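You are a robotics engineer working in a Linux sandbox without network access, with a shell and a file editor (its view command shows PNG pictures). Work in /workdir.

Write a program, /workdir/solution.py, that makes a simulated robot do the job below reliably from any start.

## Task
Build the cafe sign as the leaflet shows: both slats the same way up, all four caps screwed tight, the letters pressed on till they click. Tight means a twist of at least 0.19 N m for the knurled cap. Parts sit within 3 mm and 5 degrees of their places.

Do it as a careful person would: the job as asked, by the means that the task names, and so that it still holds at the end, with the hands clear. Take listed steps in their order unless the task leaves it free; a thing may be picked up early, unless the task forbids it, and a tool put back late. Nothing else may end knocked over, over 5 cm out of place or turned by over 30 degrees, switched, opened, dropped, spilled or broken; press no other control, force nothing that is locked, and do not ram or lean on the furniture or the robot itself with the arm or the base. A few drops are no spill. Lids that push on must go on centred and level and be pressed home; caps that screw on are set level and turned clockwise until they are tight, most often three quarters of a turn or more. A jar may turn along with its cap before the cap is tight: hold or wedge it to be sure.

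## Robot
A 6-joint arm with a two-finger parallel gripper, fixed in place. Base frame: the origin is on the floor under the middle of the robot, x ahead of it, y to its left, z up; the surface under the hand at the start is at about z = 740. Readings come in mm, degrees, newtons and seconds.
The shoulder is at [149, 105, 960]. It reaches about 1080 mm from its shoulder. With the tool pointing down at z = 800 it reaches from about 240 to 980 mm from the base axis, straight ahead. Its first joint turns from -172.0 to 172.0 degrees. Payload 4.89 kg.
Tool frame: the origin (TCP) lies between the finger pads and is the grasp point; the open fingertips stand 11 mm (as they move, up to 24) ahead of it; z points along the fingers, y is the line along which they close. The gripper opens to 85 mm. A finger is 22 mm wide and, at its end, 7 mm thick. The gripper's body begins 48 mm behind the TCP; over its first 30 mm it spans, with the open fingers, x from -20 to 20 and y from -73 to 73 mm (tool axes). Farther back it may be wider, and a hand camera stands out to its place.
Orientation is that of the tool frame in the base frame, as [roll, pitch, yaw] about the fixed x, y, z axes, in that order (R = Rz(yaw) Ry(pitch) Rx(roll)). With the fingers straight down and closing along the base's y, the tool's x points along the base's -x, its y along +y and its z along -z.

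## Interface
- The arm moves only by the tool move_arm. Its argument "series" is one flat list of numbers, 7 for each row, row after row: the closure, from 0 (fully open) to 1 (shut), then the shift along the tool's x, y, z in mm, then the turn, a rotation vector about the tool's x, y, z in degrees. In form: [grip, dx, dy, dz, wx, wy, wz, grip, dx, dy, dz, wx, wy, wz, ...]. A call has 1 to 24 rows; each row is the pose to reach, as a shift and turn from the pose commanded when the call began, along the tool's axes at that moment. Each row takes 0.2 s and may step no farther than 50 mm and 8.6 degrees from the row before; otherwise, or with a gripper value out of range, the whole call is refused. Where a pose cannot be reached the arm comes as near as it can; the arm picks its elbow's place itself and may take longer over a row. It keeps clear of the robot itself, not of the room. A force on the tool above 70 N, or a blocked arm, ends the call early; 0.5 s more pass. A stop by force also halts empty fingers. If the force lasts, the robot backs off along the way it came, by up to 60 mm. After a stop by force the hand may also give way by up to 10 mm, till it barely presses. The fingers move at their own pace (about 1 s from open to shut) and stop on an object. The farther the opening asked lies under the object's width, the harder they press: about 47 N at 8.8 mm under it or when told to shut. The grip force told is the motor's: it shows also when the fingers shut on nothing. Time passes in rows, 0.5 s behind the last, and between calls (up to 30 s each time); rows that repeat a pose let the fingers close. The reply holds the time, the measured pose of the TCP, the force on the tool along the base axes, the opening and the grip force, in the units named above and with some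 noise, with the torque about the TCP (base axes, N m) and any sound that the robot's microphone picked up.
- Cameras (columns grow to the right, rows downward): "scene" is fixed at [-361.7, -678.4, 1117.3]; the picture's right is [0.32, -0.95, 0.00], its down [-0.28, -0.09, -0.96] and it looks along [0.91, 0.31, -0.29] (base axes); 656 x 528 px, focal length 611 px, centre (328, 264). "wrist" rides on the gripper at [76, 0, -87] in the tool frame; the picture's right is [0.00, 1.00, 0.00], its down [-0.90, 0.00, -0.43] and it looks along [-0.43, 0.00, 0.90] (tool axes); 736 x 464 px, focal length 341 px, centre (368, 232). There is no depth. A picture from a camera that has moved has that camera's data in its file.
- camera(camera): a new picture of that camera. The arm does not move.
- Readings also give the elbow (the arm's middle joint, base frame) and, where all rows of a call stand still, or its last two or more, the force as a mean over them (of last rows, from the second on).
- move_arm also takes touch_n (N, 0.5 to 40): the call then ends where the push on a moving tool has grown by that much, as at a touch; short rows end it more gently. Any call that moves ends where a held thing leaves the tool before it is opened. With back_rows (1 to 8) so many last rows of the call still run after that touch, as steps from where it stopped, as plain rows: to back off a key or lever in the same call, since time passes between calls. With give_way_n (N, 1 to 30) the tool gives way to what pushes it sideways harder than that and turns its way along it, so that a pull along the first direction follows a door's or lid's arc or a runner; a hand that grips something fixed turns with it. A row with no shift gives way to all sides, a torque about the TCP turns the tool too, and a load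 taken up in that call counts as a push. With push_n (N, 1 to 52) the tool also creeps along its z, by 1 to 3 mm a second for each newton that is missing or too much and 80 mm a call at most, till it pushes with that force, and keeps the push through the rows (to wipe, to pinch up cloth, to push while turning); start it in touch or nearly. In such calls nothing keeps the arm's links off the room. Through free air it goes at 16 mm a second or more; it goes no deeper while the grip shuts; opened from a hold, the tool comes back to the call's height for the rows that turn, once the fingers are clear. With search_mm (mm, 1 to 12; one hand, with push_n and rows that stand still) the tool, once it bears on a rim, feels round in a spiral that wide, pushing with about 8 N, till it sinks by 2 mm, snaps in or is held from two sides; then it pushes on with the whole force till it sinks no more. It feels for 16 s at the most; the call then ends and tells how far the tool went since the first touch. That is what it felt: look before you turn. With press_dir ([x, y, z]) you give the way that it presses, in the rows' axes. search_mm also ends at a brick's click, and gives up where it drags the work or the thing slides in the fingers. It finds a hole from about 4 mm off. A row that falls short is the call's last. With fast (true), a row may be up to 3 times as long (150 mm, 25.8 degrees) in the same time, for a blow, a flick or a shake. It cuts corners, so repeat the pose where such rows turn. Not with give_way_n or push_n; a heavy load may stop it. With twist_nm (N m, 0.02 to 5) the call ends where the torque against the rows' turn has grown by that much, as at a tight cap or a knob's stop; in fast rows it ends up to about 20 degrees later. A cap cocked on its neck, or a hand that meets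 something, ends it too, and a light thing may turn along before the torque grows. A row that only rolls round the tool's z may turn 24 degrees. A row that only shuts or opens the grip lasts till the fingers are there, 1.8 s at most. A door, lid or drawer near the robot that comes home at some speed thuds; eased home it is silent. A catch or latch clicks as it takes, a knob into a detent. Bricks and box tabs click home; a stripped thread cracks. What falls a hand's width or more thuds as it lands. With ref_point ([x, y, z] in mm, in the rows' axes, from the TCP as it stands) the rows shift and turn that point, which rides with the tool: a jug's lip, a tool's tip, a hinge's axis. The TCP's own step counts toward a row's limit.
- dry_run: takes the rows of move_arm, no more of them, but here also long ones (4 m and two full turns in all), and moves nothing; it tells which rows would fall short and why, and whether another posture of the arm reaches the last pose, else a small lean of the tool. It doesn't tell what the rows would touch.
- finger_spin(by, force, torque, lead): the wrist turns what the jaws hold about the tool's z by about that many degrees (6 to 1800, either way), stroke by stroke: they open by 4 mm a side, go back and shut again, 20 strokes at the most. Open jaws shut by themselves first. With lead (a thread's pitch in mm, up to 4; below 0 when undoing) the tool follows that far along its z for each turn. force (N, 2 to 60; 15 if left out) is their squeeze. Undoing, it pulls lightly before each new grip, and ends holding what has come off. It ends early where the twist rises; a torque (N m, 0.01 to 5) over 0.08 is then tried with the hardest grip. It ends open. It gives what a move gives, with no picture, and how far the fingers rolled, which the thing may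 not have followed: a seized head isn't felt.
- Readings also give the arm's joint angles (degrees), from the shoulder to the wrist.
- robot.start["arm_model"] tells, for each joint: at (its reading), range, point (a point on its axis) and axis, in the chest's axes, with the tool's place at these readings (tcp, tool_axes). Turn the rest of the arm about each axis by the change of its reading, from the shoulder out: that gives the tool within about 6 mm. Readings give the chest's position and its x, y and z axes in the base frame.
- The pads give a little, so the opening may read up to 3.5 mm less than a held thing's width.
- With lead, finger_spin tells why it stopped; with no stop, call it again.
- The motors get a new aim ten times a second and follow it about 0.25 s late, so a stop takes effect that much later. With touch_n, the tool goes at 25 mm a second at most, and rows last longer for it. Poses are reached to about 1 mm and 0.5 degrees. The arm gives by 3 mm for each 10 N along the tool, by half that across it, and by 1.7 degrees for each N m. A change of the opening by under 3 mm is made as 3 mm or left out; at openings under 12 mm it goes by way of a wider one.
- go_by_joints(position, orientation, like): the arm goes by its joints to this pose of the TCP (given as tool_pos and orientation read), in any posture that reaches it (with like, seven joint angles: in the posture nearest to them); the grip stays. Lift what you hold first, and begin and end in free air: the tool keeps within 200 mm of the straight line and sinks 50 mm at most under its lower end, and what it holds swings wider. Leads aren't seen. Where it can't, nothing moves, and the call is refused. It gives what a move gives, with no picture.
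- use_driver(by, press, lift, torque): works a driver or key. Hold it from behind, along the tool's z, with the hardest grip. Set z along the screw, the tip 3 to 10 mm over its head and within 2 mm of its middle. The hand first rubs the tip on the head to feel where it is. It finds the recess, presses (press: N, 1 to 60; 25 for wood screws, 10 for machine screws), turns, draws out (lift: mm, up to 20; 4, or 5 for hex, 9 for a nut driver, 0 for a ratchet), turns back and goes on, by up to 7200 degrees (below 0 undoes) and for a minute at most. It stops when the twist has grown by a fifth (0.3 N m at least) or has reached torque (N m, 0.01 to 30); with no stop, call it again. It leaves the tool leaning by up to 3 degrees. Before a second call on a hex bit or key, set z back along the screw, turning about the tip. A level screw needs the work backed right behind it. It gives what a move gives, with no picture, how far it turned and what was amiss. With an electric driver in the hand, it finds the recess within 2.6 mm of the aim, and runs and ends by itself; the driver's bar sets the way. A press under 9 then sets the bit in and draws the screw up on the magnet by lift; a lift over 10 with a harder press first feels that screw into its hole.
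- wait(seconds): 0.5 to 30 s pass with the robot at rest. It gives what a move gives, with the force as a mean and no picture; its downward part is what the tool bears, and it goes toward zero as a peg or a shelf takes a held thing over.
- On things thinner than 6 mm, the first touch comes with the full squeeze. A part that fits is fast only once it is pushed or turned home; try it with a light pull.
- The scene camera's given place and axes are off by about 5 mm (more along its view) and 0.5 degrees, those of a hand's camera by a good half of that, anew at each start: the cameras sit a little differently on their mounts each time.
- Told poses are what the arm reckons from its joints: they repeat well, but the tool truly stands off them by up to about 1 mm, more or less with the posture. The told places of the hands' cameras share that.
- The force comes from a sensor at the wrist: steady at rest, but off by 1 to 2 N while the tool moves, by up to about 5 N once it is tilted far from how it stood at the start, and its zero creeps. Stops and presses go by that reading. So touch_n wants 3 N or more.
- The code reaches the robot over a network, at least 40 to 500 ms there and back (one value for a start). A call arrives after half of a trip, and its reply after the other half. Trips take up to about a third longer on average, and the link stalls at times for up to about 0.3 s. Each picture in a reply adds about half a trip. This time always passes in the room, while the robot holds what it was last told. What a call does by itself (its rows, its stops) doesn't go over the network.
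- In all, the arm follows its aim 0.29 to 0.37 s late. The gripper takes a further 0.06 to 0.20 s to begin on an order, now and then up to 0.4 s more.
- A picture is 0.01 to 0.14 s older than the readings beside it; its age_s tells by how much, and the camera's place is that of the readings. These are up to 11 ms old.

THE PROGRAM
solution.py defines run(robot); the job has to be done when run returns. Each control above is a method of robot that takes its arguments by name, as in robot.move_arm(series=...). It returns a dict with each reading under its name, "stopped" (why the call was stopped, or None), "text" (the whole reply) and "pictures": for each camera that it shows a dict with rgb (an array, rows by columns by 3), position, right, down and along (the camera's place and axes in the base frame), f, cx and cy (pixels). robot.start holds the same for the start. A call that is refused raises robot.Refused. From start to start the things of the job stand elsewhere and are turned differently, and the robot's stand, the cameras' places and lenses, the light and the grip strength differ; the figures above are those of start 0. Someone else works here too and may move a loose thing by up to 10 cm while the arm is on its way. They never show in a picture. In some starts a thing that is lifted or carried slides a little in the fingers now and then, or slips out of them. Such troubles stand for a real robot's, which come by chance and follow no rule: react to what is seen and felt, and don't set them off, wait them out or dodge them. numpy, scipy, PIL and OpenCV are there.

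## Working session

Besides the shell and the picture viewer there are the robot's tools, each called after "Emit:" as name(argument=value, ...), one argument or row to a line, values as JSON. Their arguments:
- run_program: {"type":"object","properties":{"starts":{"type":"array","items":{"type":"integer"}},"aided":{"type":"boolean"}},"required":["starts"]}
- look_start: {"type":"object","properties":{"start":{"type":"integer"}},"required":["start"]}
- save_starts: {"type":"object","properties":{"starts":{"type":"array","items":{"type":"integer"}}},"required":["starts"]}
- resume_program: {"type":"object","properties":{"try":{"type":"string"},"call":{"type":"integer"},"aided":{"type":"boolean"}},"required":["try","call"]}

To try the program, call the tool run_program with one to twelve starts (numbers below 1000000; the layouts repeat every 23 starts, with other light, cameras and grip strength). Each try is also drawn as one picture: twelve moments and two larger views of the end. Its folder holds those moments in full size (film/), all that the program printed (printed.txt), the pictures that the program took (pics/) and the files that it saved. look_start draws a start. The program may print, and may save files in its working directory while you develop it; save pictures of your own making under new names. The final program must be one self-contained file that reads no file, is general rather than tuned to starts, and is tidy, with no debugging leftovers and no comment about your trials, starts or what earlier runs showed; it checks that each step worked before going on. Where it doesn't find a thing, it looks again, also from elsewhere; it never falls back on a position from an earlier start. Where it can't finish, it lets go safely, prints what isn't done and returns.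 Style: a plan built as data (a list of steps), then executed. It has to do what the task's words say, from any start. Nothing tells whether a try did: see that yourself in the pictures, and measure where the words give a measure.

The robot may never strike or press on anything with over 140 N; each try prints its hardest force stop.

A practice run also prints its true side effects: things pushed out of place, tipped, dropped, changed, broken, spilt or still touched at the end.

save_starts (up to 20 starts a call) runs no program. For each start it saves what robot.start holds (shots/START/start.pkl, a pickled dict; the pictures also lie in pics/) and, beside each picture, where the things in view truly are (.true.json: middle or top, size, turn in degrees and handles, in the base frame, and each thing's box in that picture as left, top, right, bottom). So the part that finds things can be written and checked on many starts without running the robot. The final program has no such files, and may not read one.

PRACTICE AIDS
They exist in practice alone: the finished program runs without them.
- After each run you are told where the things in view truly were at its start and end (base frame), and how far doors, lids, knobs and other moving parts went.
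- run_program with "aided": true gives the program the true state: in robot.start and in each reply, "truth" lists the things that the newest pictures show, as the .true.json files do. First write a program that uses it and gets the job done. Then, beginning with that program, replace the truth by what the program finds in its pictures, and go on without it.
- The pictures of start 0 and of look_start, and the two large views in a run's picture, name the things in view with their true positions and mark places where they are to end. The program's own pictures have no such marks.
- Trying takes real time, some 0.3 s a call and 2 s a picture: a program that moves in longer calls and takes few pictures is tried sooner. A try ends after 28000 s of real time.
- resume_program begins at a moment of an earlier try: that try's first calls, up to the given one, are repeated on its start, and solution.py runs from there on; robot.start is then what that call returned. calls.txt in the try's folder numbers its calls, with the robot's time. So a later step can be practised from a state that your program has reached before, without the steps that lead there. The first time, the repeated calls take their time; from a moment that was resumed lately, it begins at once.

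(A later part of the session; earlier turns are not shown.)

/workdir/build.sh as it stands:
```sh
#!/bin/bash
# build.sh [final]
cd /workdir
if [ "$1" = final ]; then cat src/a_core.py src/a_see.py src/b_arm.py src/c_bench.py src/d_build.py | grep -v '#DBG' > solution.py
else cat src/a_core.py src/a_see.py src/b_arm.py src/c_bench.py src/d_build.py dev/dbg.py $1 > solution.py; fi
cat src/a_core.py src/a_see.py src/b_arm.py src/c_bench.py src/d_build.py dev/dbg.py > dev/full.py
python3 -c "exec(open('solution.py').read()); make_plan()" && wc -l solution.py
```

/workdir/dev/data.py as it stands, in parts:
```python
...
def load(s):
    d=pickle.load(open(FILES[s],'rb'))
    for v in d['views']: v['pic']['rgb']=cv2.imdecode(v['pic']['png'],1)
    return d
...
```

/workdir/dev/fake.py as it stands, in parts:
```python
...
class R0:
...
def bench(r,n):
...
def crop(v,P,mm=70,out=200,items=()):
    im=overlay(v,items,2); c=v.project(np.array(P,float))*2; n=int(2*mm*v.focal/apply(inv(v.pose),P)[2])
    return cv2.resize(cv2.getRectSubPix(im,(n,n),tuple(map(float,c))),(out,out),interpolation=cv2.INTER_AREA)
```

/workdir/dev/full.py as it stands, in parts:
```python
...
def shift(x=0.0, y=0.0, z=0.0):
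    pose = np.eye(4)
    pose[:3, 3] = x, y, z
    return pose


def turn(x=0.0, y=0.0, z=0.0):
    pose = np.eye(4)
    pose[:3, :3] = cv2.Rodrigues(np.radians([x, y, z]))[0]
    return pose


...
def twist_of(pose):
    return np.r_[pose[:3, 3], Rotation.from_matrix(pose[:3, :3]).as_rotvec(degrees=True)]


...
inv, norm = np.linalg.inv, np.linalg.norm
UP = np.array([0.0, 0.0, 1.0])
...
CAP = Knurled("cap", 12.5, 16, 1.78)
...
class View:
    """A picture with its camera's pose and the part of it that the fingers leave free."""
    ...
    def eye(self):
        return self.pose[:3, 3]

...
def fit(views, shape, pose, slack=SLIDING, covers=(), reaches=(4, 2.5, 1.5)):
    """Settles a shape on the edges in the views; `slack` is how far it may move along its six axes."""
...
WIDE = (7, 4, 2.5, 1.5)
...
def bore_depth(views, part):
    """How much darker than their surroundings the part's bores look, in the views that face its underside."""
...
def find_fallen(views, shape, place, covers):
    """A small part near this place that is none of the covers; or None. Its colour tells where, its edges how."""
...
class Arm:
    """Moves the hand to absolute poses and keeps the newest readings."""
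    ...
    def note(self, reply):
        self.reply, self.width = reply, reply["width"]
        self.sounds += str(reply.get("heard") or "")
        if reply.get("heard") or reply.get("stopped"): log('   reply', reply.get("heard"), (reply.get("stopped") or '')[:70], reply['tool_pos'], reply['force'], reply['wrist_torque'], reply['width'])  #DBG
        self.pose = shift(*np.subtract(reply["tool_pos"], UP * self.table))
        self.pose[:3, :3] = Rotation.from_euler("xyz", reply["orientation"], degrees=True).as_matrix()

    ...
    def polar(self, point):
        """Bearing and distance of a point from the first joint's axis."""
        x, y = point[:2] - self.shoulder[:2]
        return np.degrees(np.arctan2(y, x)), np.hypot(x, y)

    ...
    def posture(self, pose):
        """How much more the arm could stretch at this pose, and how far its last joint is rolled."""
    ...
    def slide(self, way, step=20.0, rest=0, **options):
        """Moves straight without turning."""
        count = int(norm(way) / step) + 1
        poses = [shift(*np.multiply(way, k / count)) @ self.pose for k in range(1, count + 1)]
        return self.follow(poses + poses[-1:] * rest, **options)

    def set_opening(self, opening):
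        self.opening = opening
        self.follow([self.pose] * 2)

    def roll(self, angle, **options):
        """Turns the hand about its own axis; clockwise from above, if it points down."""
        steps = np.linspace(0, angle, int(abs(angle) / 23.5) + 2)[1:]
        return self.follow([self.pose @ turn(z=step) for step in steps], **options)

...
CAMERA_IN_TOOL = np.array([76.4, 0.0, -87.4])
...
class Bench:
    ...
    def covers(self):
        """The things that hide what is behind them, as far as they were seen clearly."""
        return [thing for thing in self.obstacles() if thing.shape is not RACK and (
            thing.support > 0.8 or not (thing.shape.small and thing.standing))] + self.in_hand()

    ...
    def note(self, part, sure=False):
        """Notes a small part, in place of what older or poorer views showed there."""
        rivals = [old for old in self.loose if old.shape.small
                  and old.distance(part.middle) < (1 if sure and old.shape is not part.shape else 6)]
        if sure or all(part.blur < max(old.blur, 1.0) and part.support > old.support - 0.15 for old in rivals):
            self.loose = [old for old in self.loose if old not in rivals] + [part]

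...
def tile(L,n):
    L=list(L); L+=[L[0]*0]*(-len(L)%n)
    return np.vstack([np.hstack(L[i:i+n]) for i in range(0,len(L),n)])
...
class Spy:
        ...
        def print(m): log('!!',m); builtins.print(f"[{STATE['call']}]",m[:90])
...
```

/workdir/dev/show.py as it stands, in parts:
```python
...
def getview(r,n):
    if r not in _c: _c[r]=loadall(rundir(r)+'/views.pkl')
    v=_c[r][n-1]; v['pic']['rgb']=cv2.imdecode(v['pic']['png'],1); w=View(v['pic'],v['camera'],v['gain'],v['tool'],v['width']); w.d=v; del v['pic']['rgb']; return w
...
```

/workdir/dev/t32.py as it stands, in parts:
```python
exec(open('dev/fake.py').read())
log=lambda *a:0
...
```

View /workdir/dev/a.jpg

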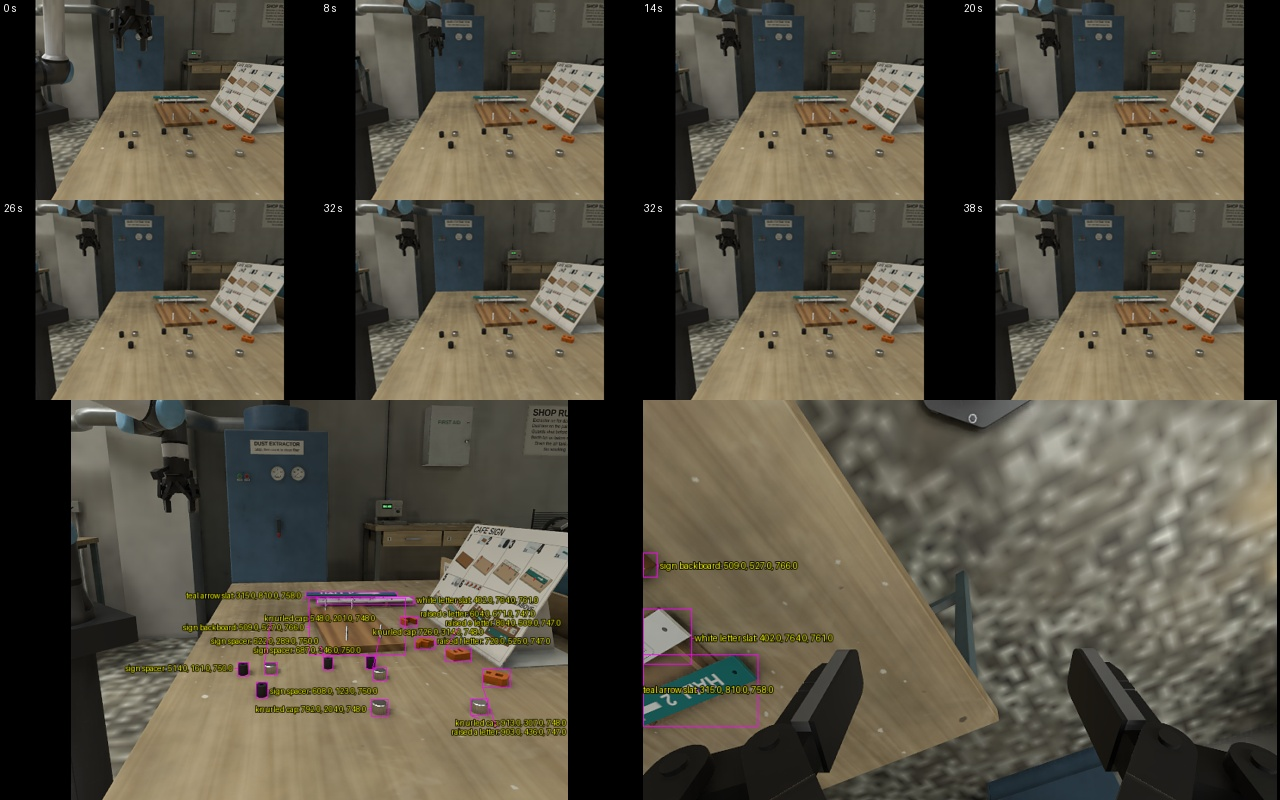

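Emit:
resume_program(
  try="033_start249",
  call=287,
  aided=true,
)

```text
start 249: the program ran to its end; ended at 513 s after 1 calls; force stops 0; side effects: none; picture: runs/035_start249/film.png
truly, at the start (base frame, mm): sign backboard middle [390.0, 511.0, 766.0], turned -132.0 degrees; sign spacer middle [696.0, 588.0, 750.0], turned 103.0 degrees; sign spacer middle [666.0, 328.0, 750.0], turned -119.0 degrees; sign spacer middle [622.0, 377.0, 750.0], turned -156.0 degrees; sign spacer middle [943.0, 566.0, 750.0], turned -127.0 degrees; teal arrow slat middle [340.0, 824.0, 758.0], turned 46.0 degrees; white letter slat middle [388.0, 747.0, 761.0], turned 42.0 degrees; knurled cap middle [810.0, 131.0, 748.0], turned 177.0 degrees; knurled cap middle [609.0, 247.0, 748.0], turned 30.0 degrees; knurled cap middle [737.0, 338.0, 748.0], turned 137.0 degrees; knurled cap middle [639.0, 424.0, 748.0], turned 30.0 degrees; raised f letter middle [586.0, 334.0, 747.0], turned -118.0 degrees; raised e letter middle [740.0, 420.0, 747.0], turned 154.0 degrees; raised c letter middle [607.0, 700.0, 747.0], turned 11.0 degrees; raised a letter middle [789.0, 527.0, 747.0], turned 6.0 degrees
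truly, at the end (base frame, mm): sign backboard middle [390.0, 511.0, 766.0], turned -132.0 degrees; sign spacer middle [270.0, 438.0, 768.0], turned 116.0 degrees; sign spacer middle [451.0, 637.0, 768.0], turned -135.0 degrees; sign spacer middle [328.0, 384.0, 768.0], turned -128.0 degrees; sign spacer middle [510.0, 584.0, 768.0], turned -64.0 degrees; teal arrow slat middle [419.0, 483.0, 780.0], turned 48.0 degrees; white letter slat middle [361.0, 538.0, 783.0], turned 48.0 degrees; knurled cap middle [810.0, 131.0, 748.0], turned 177.0 degrees; knurled cap middle [270.0, 438.0, 793.0], turned 144.0 degrees; knurled cap middle [737.0, 338.0, 748.0], turned 137.0 degrees; knurled cap middle [639.0, 424.0, 748.0], turned 30.0 degrees; raised f letter middle [586.0, 334.0, 747.0], turned -118.0 degrees; raised e letter middle [740.0, 420.0, 747.0], turned 154.0 degrees; raised c letter middle [607.0, 700.0, 747.0], turned 11.0 degrees; raised a letter middle [789.0, 527.0, 747.0], turned 6.0 degrees
time_s: 512.5
tool_pos: [269.7, 437.7, 807.0]
orientation: [-180.0, -0.1, 73.2]
force: [-1.4, 0.2, 0.4]
mean force: [-1.36, 0.3, 0.32]
wrist_torque: [-0.04, -0.18, 0.01]
width: 36.4
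grasp_force: 0.1
joint angles: [48.4, 18.2, 0.0, 125.2, 143.5, 90.0, 155.2]
elbow: [143.1, 104.1, 1364.1]
chest position: [0.1, -0.2, 959.9]
chest axes: [[1.0, 0.0, 0.0], [0.0, 1.0, 0.0], [0.0, 0.0, 1.0]]
fingers rolled: 131.0
strokes: 4
stopped: the twist at the wrist rose to the torque asked for
{'name': 'sign backboard', 'centre': [390.0, 511.0, 766.0], 'yaw': -132.0, 'tilt': 0, 'foot_top_z': [740.0, 792.0]}
{'name': 'sign spacer', 'centre': [270.0, 438.0, 768.0], 'yaw': 116.0, 'tilt': 0, 'foot_top_z': [758.0, 778.0]}
{'name': 'sign spacer', 'centre': [451.0, 637.0, 768.0], 'yaw': -135.0, 'tilt': 0, 'foot_top_z': [758.0, 778.0]}
{'name': 'sign spacer', 'centre': [328.0, 384.0, 768.0], 'yaw': -128.0, 'tilt': 0, 'foot_top_z': [758.0, 778.0]}
{'name': 'sign spacer', 'centre': [510.0, 584.0, 768.0], 'yaw': -64.0, 'tilt': 0, 'foot_top_z': [758.0, 778.0]}
{'name': 'teal arrow slat', 'centre': [419.0, 483.0, 780.0], 'yaw': 48.0, 'tilt': 0, 'foot_top_z': [778.0, 783.0]}
{'name': 'white letter slat', 'centre': [361.0, 538.0, 783.0], 'yaw': 48.0, 'tilt': 0, 'foot_top_z': [778.0, 789.0]}
{'name': 'knurled cap', 'centre': [270.0, 438.0, 793.0], 'yaw': 144.0, 'tilt': 0, 'foot_top_z': [785.0, 801.0]}
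```

Emit:
save_starts(
  starts=[247],
)

```text
shots/247: start.pkl, pics/000_scene.true.json, pics/000_wrist.true.json
```

```bash
cd /workdir && cat > /tmp/w.py <<'E'

def run(robot):
    s=robot.start; a=Arm(robot)
    print({k:s.get(k) for k in ('tool_pos','orientation','force','wrist_torque','width','grasp_force','stopped','heard')})
    if a.pose[2,3]>200:
        for way in ((-40,0,0),(-120,-30,0),(0,200,0),(0,0,-150)):
            print(way, robot.dry_run(series=[0.0,*map(float,twist_of(inv(a.pose)@shift(*way)@a.pose))])['text'][:400])
        return
    def cap(tag):
        r=robot.camera(camera='wrist')
        print(tag,[(t['centre'],t['yaw'],t['tilt']) for t in r['truth'] if t['centre'][2]>760 and ('cap' in t['name'] or 'board' in t['name'])],a.reply['tool_pos'],a.reply['orientation'][2],a.reply['force'],a.reply['wrist_torque'],(a.reply['stopped'] or '')[:60],a.reply.get('heard'),a.reply.get('fingers rolled'))
    cap('at first')
    a.set_opening(35); a.slide(4*UP,rest=1)
    a.roll(a.posture(a.pose)[1]-162); cap('rolled back')
    for k in range(3):
        a.set_opening(20); a.roll(324,twist_nm=0.2); cap('stroke')
        a.set_opening(35); a.roll(a.posture(a.pose)[1]-162)
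    a.note(robot.finger_spin(by=720,force=15,torque=0.28,lead=1.0)); cap('spin')
E
./build.sh /tmp/w.py
```

```text
1906 solution.py
```

Emit:
resume_program(
  try="033_start247",
  call=7,
  aided=true,
)

```text
start 247: the program ran to its end; ended at 15 s after 4 calls; force stops 0; side effects: none; picture: runs/037_start247/film.png
truly, at the start (base frame, mm): sign backboard middle [509.0, 527.0, 766.0], turned -41.0 degrees; sign spacer middle [514.0, 161.0, 750.0], turned -70.0 degrees; sign spacer middle [608.0, 123.0, 750.0], turned -119.0 degrees; sign spacer middle [687.0, 346.0, 750.0], turned 20.0 degrees; sign spacer middle [622.0, 289.0, 750.0], turned -19.0 degrees; teal arrow slat middle [315.0, 810.0, 758.0], turned 41.0 degrees; white letter slat middle [402.0, 764.0, 761.0], turned 45.0 degrees; knurled cap middle [792.0, 204.0, 748.0], turned -120.0 degrees; knurled cap middle [726.0, 314.0, 748.0], turned 158.0 degrees; knurled cap middle [548.0, 201.0, 748.0], turned 129.0 degrees; knurled cap middle [913.0, 307.0, 748.0], turned 44.0 degrees; raised f letter middle [720.0, 525.0, 747.0], turned 6.0 degrees; raised e letter middle [804.0, 509.0, 747.0], turned 147.0 degrees; raised c letter middle [604.0, 671.0, 747.0], turned -27.0 degrees; raised a letter middle [903.0, 436.0, 747.0], turned -88.0 degrees
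truly, at the end (base frame, mm): sign backboard middle [509.0, 527.0, 766.0], turned -41.0 degrees; sign spacer middle [514.0, 161.0, 750.0], turned -70.0 degrees; sign spacer middle [608.0, 123.0, 750.0], turned -119.0 degrees; sign spacer middle [687.0, 346.0, 750.0], turned 20.0 degrees; sign spacer middle [622.0, 289.0, 750.0], turned -19.0 degrees; teal arrow slat middle [315.0, 810.0, 758.0], turned 41.0 degrees; white letter slat middle [402.0, 764.0, 761.0], turned 45.0 degrees; knurled cap middle [792.0, 204.0, 748.0], turned -120.0 degrees; knurled cap middle [726.0, 314.0, 748.0], turned 158.0 degrees; knurled cap middle [548.0, 201.0, 748.0], turned 129.0 degrees; knurled cap middle [913.0, 307.0, 748.0], turned 44.0 degrees; raised f letter middle [720.0, 525.0, 747.0], turned 6.0 degrees; raised e letter middle [804.0, 509.0, 747.0], turned 147.0 degrees; raised c letter middle [604.0, 671.0, 747.0], turned -27.0 degrees; raised a letter middle [903.0, 436.0, 747.0], turned -88.0 degrees
{'tool_pos': [-50.3, 409.4, 1045.6], 'orientation': [-179.9, 0.0, -75.3], 'force': [0.1, 0.4, 0.0], 'wrist_torque': [-0.04, -0.01, 0.02], 'width': 85.2, 'grasp_force': 0.1, 'stopped': None, 'heard': None}
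(-40, 0, 0) every row is in reach
(-120, -30, 0) would fall short: row 1 (row 1: the arm would meet the robot's body; short by 121.0 mm and 0.0 degrees; no clear posture reaches the last pose from here; it does with the tool turned by [-8.0, -13.0, 0.0] degrees about the base axes)
(0, 200, 0) every row is in reach
(0, 0, -150) every row is in reach
```

Emit:
resume_program(
  try="033_start249",
  call=287,
  aided=true,
)

```text
start 249: the program ran to its end; ended at 565 s after 22 calls; force stops 0; side effects: none; picture: runs/038_start249/film.png
truly, at the start (base frame, mm): sign backboard middle [390.0, 511.0, 766.0], turned -132.0 degrees; sign spacer middle [696.0, 588.0, 750.0], turned 103.0 degrees; sign spacer middle [666.0, 328.0, 750.0], turned -119.0 degrees; sign spacer middle [622.0, 377.0, 750.0], turned -156.0 degrees; sign spacer middle [943.0, 566.0, 750.0], turned -127.0 degrees; teal arrow slat middle [340.0, 824.0, 758.0], turned 46.0 degrees; white letter slat middle [388.0, 747.0, 761.0], turned 42.0 degrees; knurled cap middle [810.0, 131.0, 748.0], turned 177.0 degrees; knurled cap middle [609.0, 247.0, 748.0], turned 30.0 degrees; knurled cap middle [737.0, 338.0, 748.0], turned 137.0 degrees; knurled cap middle [639.0, 424.0, 748.0], turned 30.0 degrees; raised f letter middle [586.0, 334.0, 747.0], turned -118.0 degrees; raised e letter middle [740.0, 420.0, 747.0], turned 154.0 degrees; raised c letter middle [607.0, 700.0, 747.0], turned 11.0 degrees; raised a letter middle [789.0, 527.0, 747.0], turned 6.0 degrees
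truly, at the end (base frame, mm): sign backboard middle [390.0, 511.0, 766.0], turned -132.0 degrees; sign spacer middle [270.0, 438.0, 768.0], turned 116.0 degrees; sign spacer middle [451.0, 637.0, 768.0], turned -135.0 degrees; sign spacer middle [328.0, 384.0, 768.0], turned -128.0 degrees; sign spacer middle [510.0, 584.0, 768.0], turned -64.0 degrees; teal arrow slat middle [419.0, 483.0, 780.0], turned 48.0 degrees; white letter slat middle [361.0, 538.0, 783.0], turned 48.0 degrees; knurled cap middle [810.0, 131.0, 748.0], turned 177.0 degrees; knurled cap middle [270.0, 438.0, 791.0], turned 47.0 degrees; knurled cap middle [737.0, 338.0, 748.0], turned 137.0 degrees; knurled cap middle [639.0, 424.0, 748.0], turned 30.0 degrees; raised f letter middle [586.0, 334.0, 747.0], turned -118.0 degrees; raised e letter middle [740.0, 420.0, 747.0], turned 154.0 degrees; raised c letter middle [607.0, 700.0, 747.0], turned 11.0 degrees; raised a letter middle [789.0, 527.0, 747.0], turned 6.0 degrees
0 0s p0    reply None the twist at the wrist rose to the torque asked for [269.70 437.70 807.00] [-1.40 0.20 0.40] [-0.04 -0.18 0.01] 36.40
{'tool_pos': [269.7, 437.7, 807.0], 'orientation': [-180.0, -0.1, 73.2], 'force': [-1.4, 0.2, 0.4], 'wrist_torque': [-0.04, -0.18, 0.01], 'width': 36.4, 'grasp_force': 0.1, 'stopped': 'the twist at the wrist rose to the torque asked for', 'heard': None}
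at first [([390.0, 511.0, 766.0], -132.0, 0), ([270.0, 438.0, 793.0], 144.0, 0)] [269.7, 437.7, 807.0] 73.2 [-1.4, 0.2, 0.4] [-0.04, -0.18, 0.01] the twist at the wrist rose to the torque asked for None 131.0
rolled back [([390.0, 511.0, 766.0], -132.0, 0), ([270.0, 438.0, 793.0], 144.0, 0)] [269.5, 437.7, 810.8] 30.3 [-1.4, 0.1, 0.3] [0.03, -0.19, 0.01]  None None
stroke [([390.0, 511.0, 766.0], -132.0, 0), ([270.0, 438.0, 792.0], -180.0, 0)] [269.6, 437.4, 810.3] 66.5 [-1.6, 0.5, 0.6] [-0.03, -0.18, 0.05]  None None
stroke [([390.0, 511.0, 766.0], -132.0, 0), ([270.0, 438.0, 791.0], -143.0, 0)] [269.5, 437.6, 810.4] 66.3 [-1.7, 0.2, 0.8] [0.05, -0.16, 0.05]  None None
0 0s p0    reply None stopped in row 10: the torque grew by the amount asked; the commanded  [269.90 437.70 810.90] [-0.80 -0.10 0.70] [0.10 -0.14 0.00] 24.40
stroke [([390.0, 511.0, 766.0], -132.0, 0), ([270.0, 438.0, 791.0], 66.0, 0)] [269.9, 437.7, 810.9] -160.4 [-0.8, -0.1, 0.7] [0.1, -0.14, 0.0] stopped in row 10: the torque grew by the amount asked; the  None None
0 0s p0    reply None the twist at the wrist rose to the torque asked for [269.90 437.70 811.00] [-1.10 0.20 0.80] [0.00 -0.16 0.01] 37.60
spin [([390.0, 511.0, 766.0], -132.0, 0), ([270.0, 438.0, 791.0], 47.0, 0)] [269.9, 437.7, 811.0] 2.9 [-1.1, 0.2, 0.8] [0.0, -0.16, 0.01] the twist at the wrist rose to the torque asked for None 17.0
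```

Emit:
resume_program(
  try="033_start249",
  call=286,
  aided=true,
)

```text
start 249: the program ran to its end; ended at 537 s after 22 calls; force stops 0; side effects: none; picture: runs/039_start249/film.png
truly, at the start (base frame, mm): sign backboard middle [390.0, 511.0, 766.0], turned -132.0 degrees; sign spacer middle [696.0, 588.0, 750.0], turned 103.0 degrees; sign spacer middle [666.0, 328.0, 750.0], turned -119.0 degrees; sign spacer middle [622.0, 377.0, 750.0], turned -156.0 degrees; sign spacer middle [943.0, 566.0, 750.0], turned -127.0 degrees; teal arrow slat middle [340.0, 824.0, 758.0], turned 46.0 degrees; white letter slat middle [388.0, 747.0, 761.0], turned 42.0 degrees; knurled cap middle [810.0, 131.0, 748.0], turned 177.0 degrees; knurled cap middle [609.0, 247.0, 748.0], turned 30.0 degrees; knurled cap middle [737.0, 338.0, 748.0], turned 137.0 degrees; knurled cap middle [639.0, 424.0, 748.0], turned 30.0 degrees; raised f letter middle [586.0, 334.0, 747.0], turned -118.0 degrees; raised e letter middle [740.0, 420.0, 747.0], turned 154.0 degrees; raised c letter middle [607.0, 700.0, 747.0], turned 11.0 degrees; raised a letter middle [789.0, 527.0, 747.0], turned 6.0 degrees
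truly, at the end (base frame, mm): sign backboard middle [390.0, 511.0, 766.0], turned -132.0 degrees; sign spacer middle [269.0, 438.0, 768.0], turned 117.0 degrees; sign spacer middle [451.0, 637.0, 768.0], turned -138.0 degrees; sign spacer middle [328.0, 384.0, 768.0], turned -128.0 degrees; sign spacer middle [511.0, 584.0, 768.0], turned -64.0 degrees; teal arrow slat middle [419.0, 483.0, 780.0], turned 48.0 degrees; white letter slat middle [360.0, 538.0, 783.0], turned 48.0 degrees; knurled cap middle [810.0, 131.0, 748.0], turned 177.0 degrees; knurled cap middle [270.0, 438.0, 791.0], turned 41.0 degrees; knurled cap middle [737.0, 338.0, 748.0], turned 137.0 degrees; knurled cap middle [639.0, 424.0, 748.0], turned 30.0 degrees; raised f letter middle [586.0, 334.0, 747.0], turned -118.0 degrees; raised e letter middle [740.0, 420.0, 747.0], turned 154.0 degrees; raised c letter middle [607.0, 700.0, 747.0], turned 11.0 degrees; raised a letter middle [789.0, 527.0, 747.0], turned 6.0 degrees
0 0s p0    reply None stopped in row 7: the torque grew by the amount asked; the commanded p [269.90 438.10 807.10] [-1.10 0.60 0.80] [-0.04 -0.17 -0.07] 24.40
{'tool_pos': [269.9, 438.1, 807.1], 'orientation': [-179.8, 0.0, -103.2], 'force': [-1.1, 0.6, 0.8], 'wrist_torque': [-0.04, -0.17, -0.07], 'width': 24.4, 'grasp_force': 17.2, 'stopped': 'stopped in row 7: the torque grew by the amount asked; the commanded pose is now the measured one', 'heard': None}
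at first [([390.0, 511.0, 766.0], -132.0, 0), ([270.0, 438.0, 794.0], -30.0, 0)] [269.9, 438.1, 807.1] -103.2 [-1.1, 0.6, 0.8] [-0.04, -0.17, -0.07] stopped in row 7: the torque grew by the amount asked; the c None None
rolled back [([390.0, 511.0, 766.0], -132.0, 0), ([270.0, 438.0, 794.0], -30.0, 0)] [269.9, 438.1, 810.8] 30.4 [-1.2, 0.3, 0.7] [-0.01, -0.16, 0.01]  None None
stroke [([390.0, 511.0, 766.0], -132.0, 0), ([270.0, 438.0, 793.0], 6.0, 0)] [269.9, 438.1, 810.2] 66.6 [-1.1, -0.1, 0.7] [0.03, -0.18, 0.02]  None None
stroke [([390.0, 511.0, 766.0], -132.0, 0), ([270.0, 438.0, 792.0], 43.0, 0)] [269.9, 438.1, 810.4] 66.5 [-1.1, 0.5, -2.6] [-0.04, -0.24, -0.01]  None None
stroke [([390.0, 511.0, 766.0], -132.0, 0), ([270.0, 438.0, 791.0], 80.0, 0)] [269.8, 437.9, 810.6] 66.6 [-1.7, 0.4, 0.6] [-0.02, -0.24, 0.05]  None None
0 0s p0    reply None the twist at the wrist rose to the torque asked for [269.80 438.00 811.00] [-1.50 0.00 0.80] [0.02 -0.20 0.00] 36.80
spin [([390.0, 511.0, 766.0], -132.0, 0), ([270.0, 438.0, 791.0], 41.0, 0)] [269.8, 438.0, 811.0] 13.4 [-1.5, 0.0, 0.8] [0.02, -0.2, 0.0] the twist at the wrist rose to the torque asked for None 27.0
```

Emit:
save_starts(
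  starts=[0,1,2],
)

```text
shots/0: start.pkl, pics/000_scene.true.json, pics/000_wrist.true.json
shots/1: start.pkl, pics/000_scene.true.json, pics/000_wrist.true.json
shots/2: start.pkl, pics/000_scene.true.json, pics/000_wrist.true.json
```

```bash
cd /workdir && export OMP_NUM_THREADS=1 OPENBLAS_NUM_THREADS=1 && cat > dev/t33.py <<'E'
exec(open('dev/fake.py').read())
import json,os
B={}
for n in range(23):
    r=R0(n); a=Arm(r); T=json.load(open(f'shots/{n}/pics/000_scene.true.json')); T=T if isinstance(T,list) else T['things']
    B[n]=(a,[a.polar(np.array(t['centre']))[0] for t in T if 'board' in t['name']][0])
rows={}
for f in glob.glob('runs/*/pics/000_scene.json')+glob.glob('shots/*/pics/000_scene.json'):
    n=int(f.split('/')[1].split('start')[-1]); j=json.load(open(f)); w=json.load(open(f.replace('scene','wrist'))); a,b=B[n%23]
    p,al=np.array(j['position']),np.array(j['along']); hit=p+al*(740-p[2])/al[2]
    R=np.c_[w['right'],w['down'],w['along']]@np.array([[0,1,0],[-.9,0,-.43],[-.43,0,.9]]); tool=np.array(w['position'])-R@CAMERA_IN_TOOL
    if tool[2]>950: rows[n]=(n%23,b,a.polar(hit)[0],a.polar(tool)[0])
A=np.array(list(rows.values())); print(len(A))
for k in range(23):
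    s=A[A[:,0]==k]; print(k,round(s[0,1]),'scene',s[:,2].min().round(),s[:,2].max().round(),'hand',s[:,3].min().round(),s[:,3].max().round())
for name,e in (('scene',A[:,2]),('hand',A[:,3]),('mean',(A[:,2]+A[:,3])/2)): print(name,np.percentile(e-A[:,1],[0,5,50,95,100]).round())
E
python3 dev/t33.py
```

```text
98
0 -17 scene -44.0 -14.0 hand -77.0 -7.0
1 67 scene 51.0 77.0 hand 32.0 74.0
2 53 scene 53.0 67.0 hand 43.0 74.0
3 9 scene -6.0 17.0 hand -31.0 32.0
4 56 scene 47.0 64.0 hand 2.0 87.0
5 21 scene 5.0 26.0 hand -35.0 58.0
6 30 scene 22.0 26.0 hand -27.0 14.0
7 58 scene 35.0 60.0 hand 8.0 31.0
8 48 scene 33.0 59.0 hand 2.0 68.0
9 61 scene 58.0 68.0 hand 21.0 75.0
10 58 scene 44.0 63.0 hand 0.0 89.0
11 48 scene 49.0 60.0 hand 0.0 68.0
12 58 scene 57.0 69.0 hand 11.0 99.0
13 56 scene 49.0 58.0 hand 5.0 96.0
14 52 scene 35.0 65.0 hand -3.0 88.0
15 60 scene 30.0 64.0 hand 38.0 72.0
16 58 scene 30.0 68.0 hand 24.0 92.0
17 50 scene 52.0 78.0 hand 12.0 83.0
18 59 scene 62.0 66.0 hand 28.0 85.0
19 57 scene 50.0 57.0 hand 20.0 89.0
20 38 scene 48.0 50.0 hand 2.0 51.0
21 43 scene 46.0 57.0 hand 7.0 64.0
22 56 scene 31.0 60.0 hand 10.0 86.0
scene [-30. -23.   2.  12.  28.]
hand [-60. -56. -11.  34.  42.]
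mean [-43. -31.  -5.  20.  23.]
```

```bash
cd /workdir && for r in 033_start250 033_start251; do echo $r; awk '{d=$2-p; p=$2; if(d>7.5) printf "%s:%s(%d) ", $1,substr($4,1,4),d}' runs/$r/calls.txt; echo; done; python3 - <<'E'
import cv2,glob,json,numpy as np
F=sorted(glob.glob('/workdir/runs/033_start251/pics/*_wrist.png'),key=lambda f:int(f.split('/')[-1].split('_')[0]))
L=[]
for f in F:
    n=int(f.split('/')[-1].split('_')[0]); j=json.load(open(f[:-3]+'json'))
    R=np.c_[j['right'],j['down'],j['along']]@np.array([[0,1,0],[-.9,0,-.43],[-.43,0,.9]]); t=np.array(j['position'])-R@[76,0,-87]
    if t[2]<790: 
        print(n,t.round(),round(np.degrees(np.arccos(min(1,-R[2,2]/np.linalg.norm(R[:,2]))))),end=' | ')
        im=cv2.imread(f)[150:400,243:493]; im=cv2.resize(im,(170,170)); cv2.putText(im,str(n),(3,14),0,.5,(0,255,255)); L.append(im)
L=L[6:30]; L+=[L[0]*0]*(-len(L)%8)
cv2.imwrite('/workdir/dev/a.jpg',np.vstack([np.hstack(L[i:i+8]) for i in range(0,len(L),8)]))
E
```

```text
033_start250
25:move(11) 123:move(9) 248:move(16) 311:fing(14) 377:fing(13) 445:fing(14) 505:fing(13) 
033_start251
25:move(9) 209:move(18) 322:fing(14) 377:move(7) 430:move(8) 545:move(8) 710:fing(48) 711:fing(37) 767:fing(55) 768:fing(25) 797:move(8) 849:fing(57) 850:fing(35) 885:move(9) 
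78 [817. 309. 767.] 0 | 90 [433. 421. 785.] 0 | 106 [592. 288. 766.] 0 | 117 [648. 582. 784.] 0 | 134 [721. 314. 767.] 0 | 151 [481. 357. 785.] 0 | 166 [702.  39. 766.] 0 | 185 [697. 519. 784.] 0 | 200 [417. 714. 765.] 0 | 220 [540. 502. 787.] 0 | 235 [359. 770. 766.] 0 | 251 [589. 438. 787.] 1 | 282 [426. 279. 768.] 30 | 309 [390. 238. 767.] 0 | 397 [739. 215. 768.] 30 | 425 [750. 188. 767.] 52 | 453 [731. 185. 769.] 29 | 481 [728. 165. 764.] 61 | 511 [732. 155. 764.] 58 | 540 [755. 134. 770.] 52 | 570 [729. 127. 769.] 30 | 601 [731. 108. 765.] 59 | 628 [708. 107. 769.] 30 | 656 [695. 122. 768.] 32 | 683 [690. 127. 767.] 29 | 711 [694. 107. 766.] 54 | 737 [701. 106. 766.] 0 | 803 [605.  59. 766.] 0 | 882 [929. 158. 765.] 0 | 989 [1020.  374.  766.] 37 | 1004 [819. 326. 765.] 0 | 1045 [841. 176. 764.] 0 | 1080 [885. 132. 765.] 0 | 1115 [604. 197. 764.] 0 | 
```

View /workdir/dev/a.jpg

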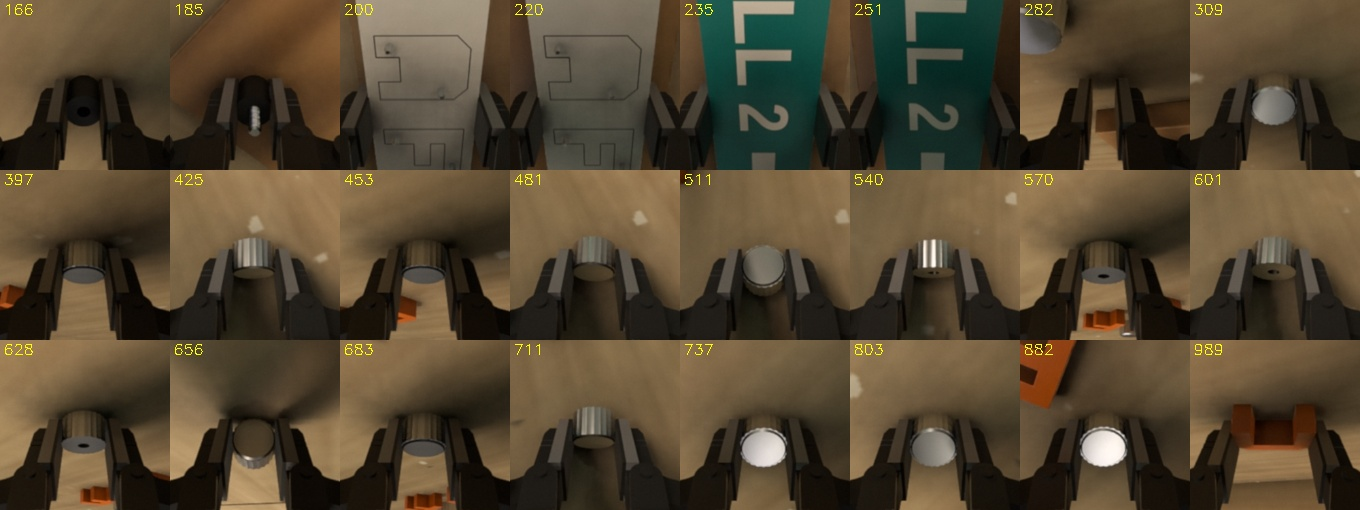

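```bash
cd /workdir && export OMP_NUM_THREADS=1 OPENBLAS_NUM_THREADS=1 && cat > dev/finalpics.py <<'E'
exec(open('dev/fake.py').read())
import json
def final_views(run,ref,k=40):
    v0=getview(ref,k); d=v0.d; p=d['pic']
    C=shift(*p['position']); C[:3,:3]=np.c_[p['right'],p['down'],p['along']]
    Rm=C[:3,:3].T@d['tool'][:3,:3]; off=d['tool'][:3,3]-(C[:3,3]-d['tool'][:3,:3]@CAMERA_IN_TOOL)
    out={}
    for f in glob.glob(f'runs/{run}/pics/*_wrist.png'):
        j=json.load(open(f[:-3]+'json')); j['rgb']=cv2.imread(f)[:,:,::-1]
        T=np.eye(4); T[:3,:3]=np.c_[j['right'],j['down'],j['along']]@Rm; T[:3,3]=j['position']-T[:3,:3]@CAMERA_IN_TOOL+off*[0,0,1]
        out[int(f.split('/')[-1].split('_')[0])]=View(j,d['camera'],d['gain'],T,85)
    return dict(sorted(out.items()))
E
cat > dev/t34.py <<'E'
exec(open('dev/finalpics.py').read())
V=final_views('033_start251','034_start251'); K=list(V); b=bench('034_start251',40); b.loose=[]
print([(k,V[k].tool[:3,3].round().tolist()) for k in K if 251<k<283])
L=[]
for g,P in ((282,[438,284,8]),(397,[751,218,8]),(453,[742,189,8]),(511,[730,160,12]),(570,[741,130,8]),(683,[700,125,8])):
    i=K.index(g); W=[V[k] for k in K[i-4:i]]; p=find_fallen(W,CAP,np.array(P,float),b.covers())
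    q=fit(W,CAP,p.pose@shift(z=16)@turn(x=180),(1,1,1,3,3,3),b.covers(),WIDE[1:]); p0=fit(W,CAP,p.pose,(1,1,1,3,3,3),b.covers(),WIDE[1:])
    print(g,p.middle,p.pose[2,:3],round(p.support,2),round(p0.support,2),bore_depth(W,p),'| flipped',q.middle,round(q.support,2),bore_depth(W,q))
    L+=[crop(w,p.middle,50,165,[(CAP,p.pose)]) for w in W]
cv2.imwrite('dev/a.jpg',tile(L,8))
E
python3 dev/t34.py
```

```text
[(255, [562.0, 469.0, 154.0]), (258, [929.0, 159.0, 102.0]), (262, [866.0, 146.0, 301.0]), (265, [443.0, 327.0, 102.0]), (268, [394.0, 290.0, 101.0]), (271, [432.0, 239.0, 101.0]), (275, [483.0, 277.0, 100.0]), (282, [427.0, 279.0, 26.0])]
282 [437.81 283.07   8.1 ] [ 0.01 -0.01  1.  ] 0.89 0.89 [] | flipped [437.78 283.13   6.87] 0.89 [0. 0. 0. 0.]
397 [750.16 216.65   6.77] [ 0.04  0.08 -1.  ] 0.81 0.87 [0. 0. 0. 0.] | flipped [750.42 216.84   8.  ] 0.79 []
453 [742.64 186.73   8.01] [ 0.01 -0.02  1.  ] 0.79 0.8 [] | flipped [742.52 186.65   6.38] 0.92 [0. 0. 0. 0.]
511 [721.53 167.2    7.9 ] [ 0.   -0.02  1.  ] 0.88 0.88 [] | flipped [721.43 167.17   6.42] 0.86 [0. 0. 0. 0.]
570 [741.41 127.17   7.39] [-0.01 -0.01 -1.  ] 1.13 1.0 [0.5  0.49 0.5  0.41] | flipped [741.51 127.09  10.03] 0.41 []
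683 [702.59 126.06   7.72] [-0.   -0.02  1.  ] 0.83 0.83 [] | flipped [702.54 126.06   6.28] 0.84 [0. 0. 0. 0.]
```

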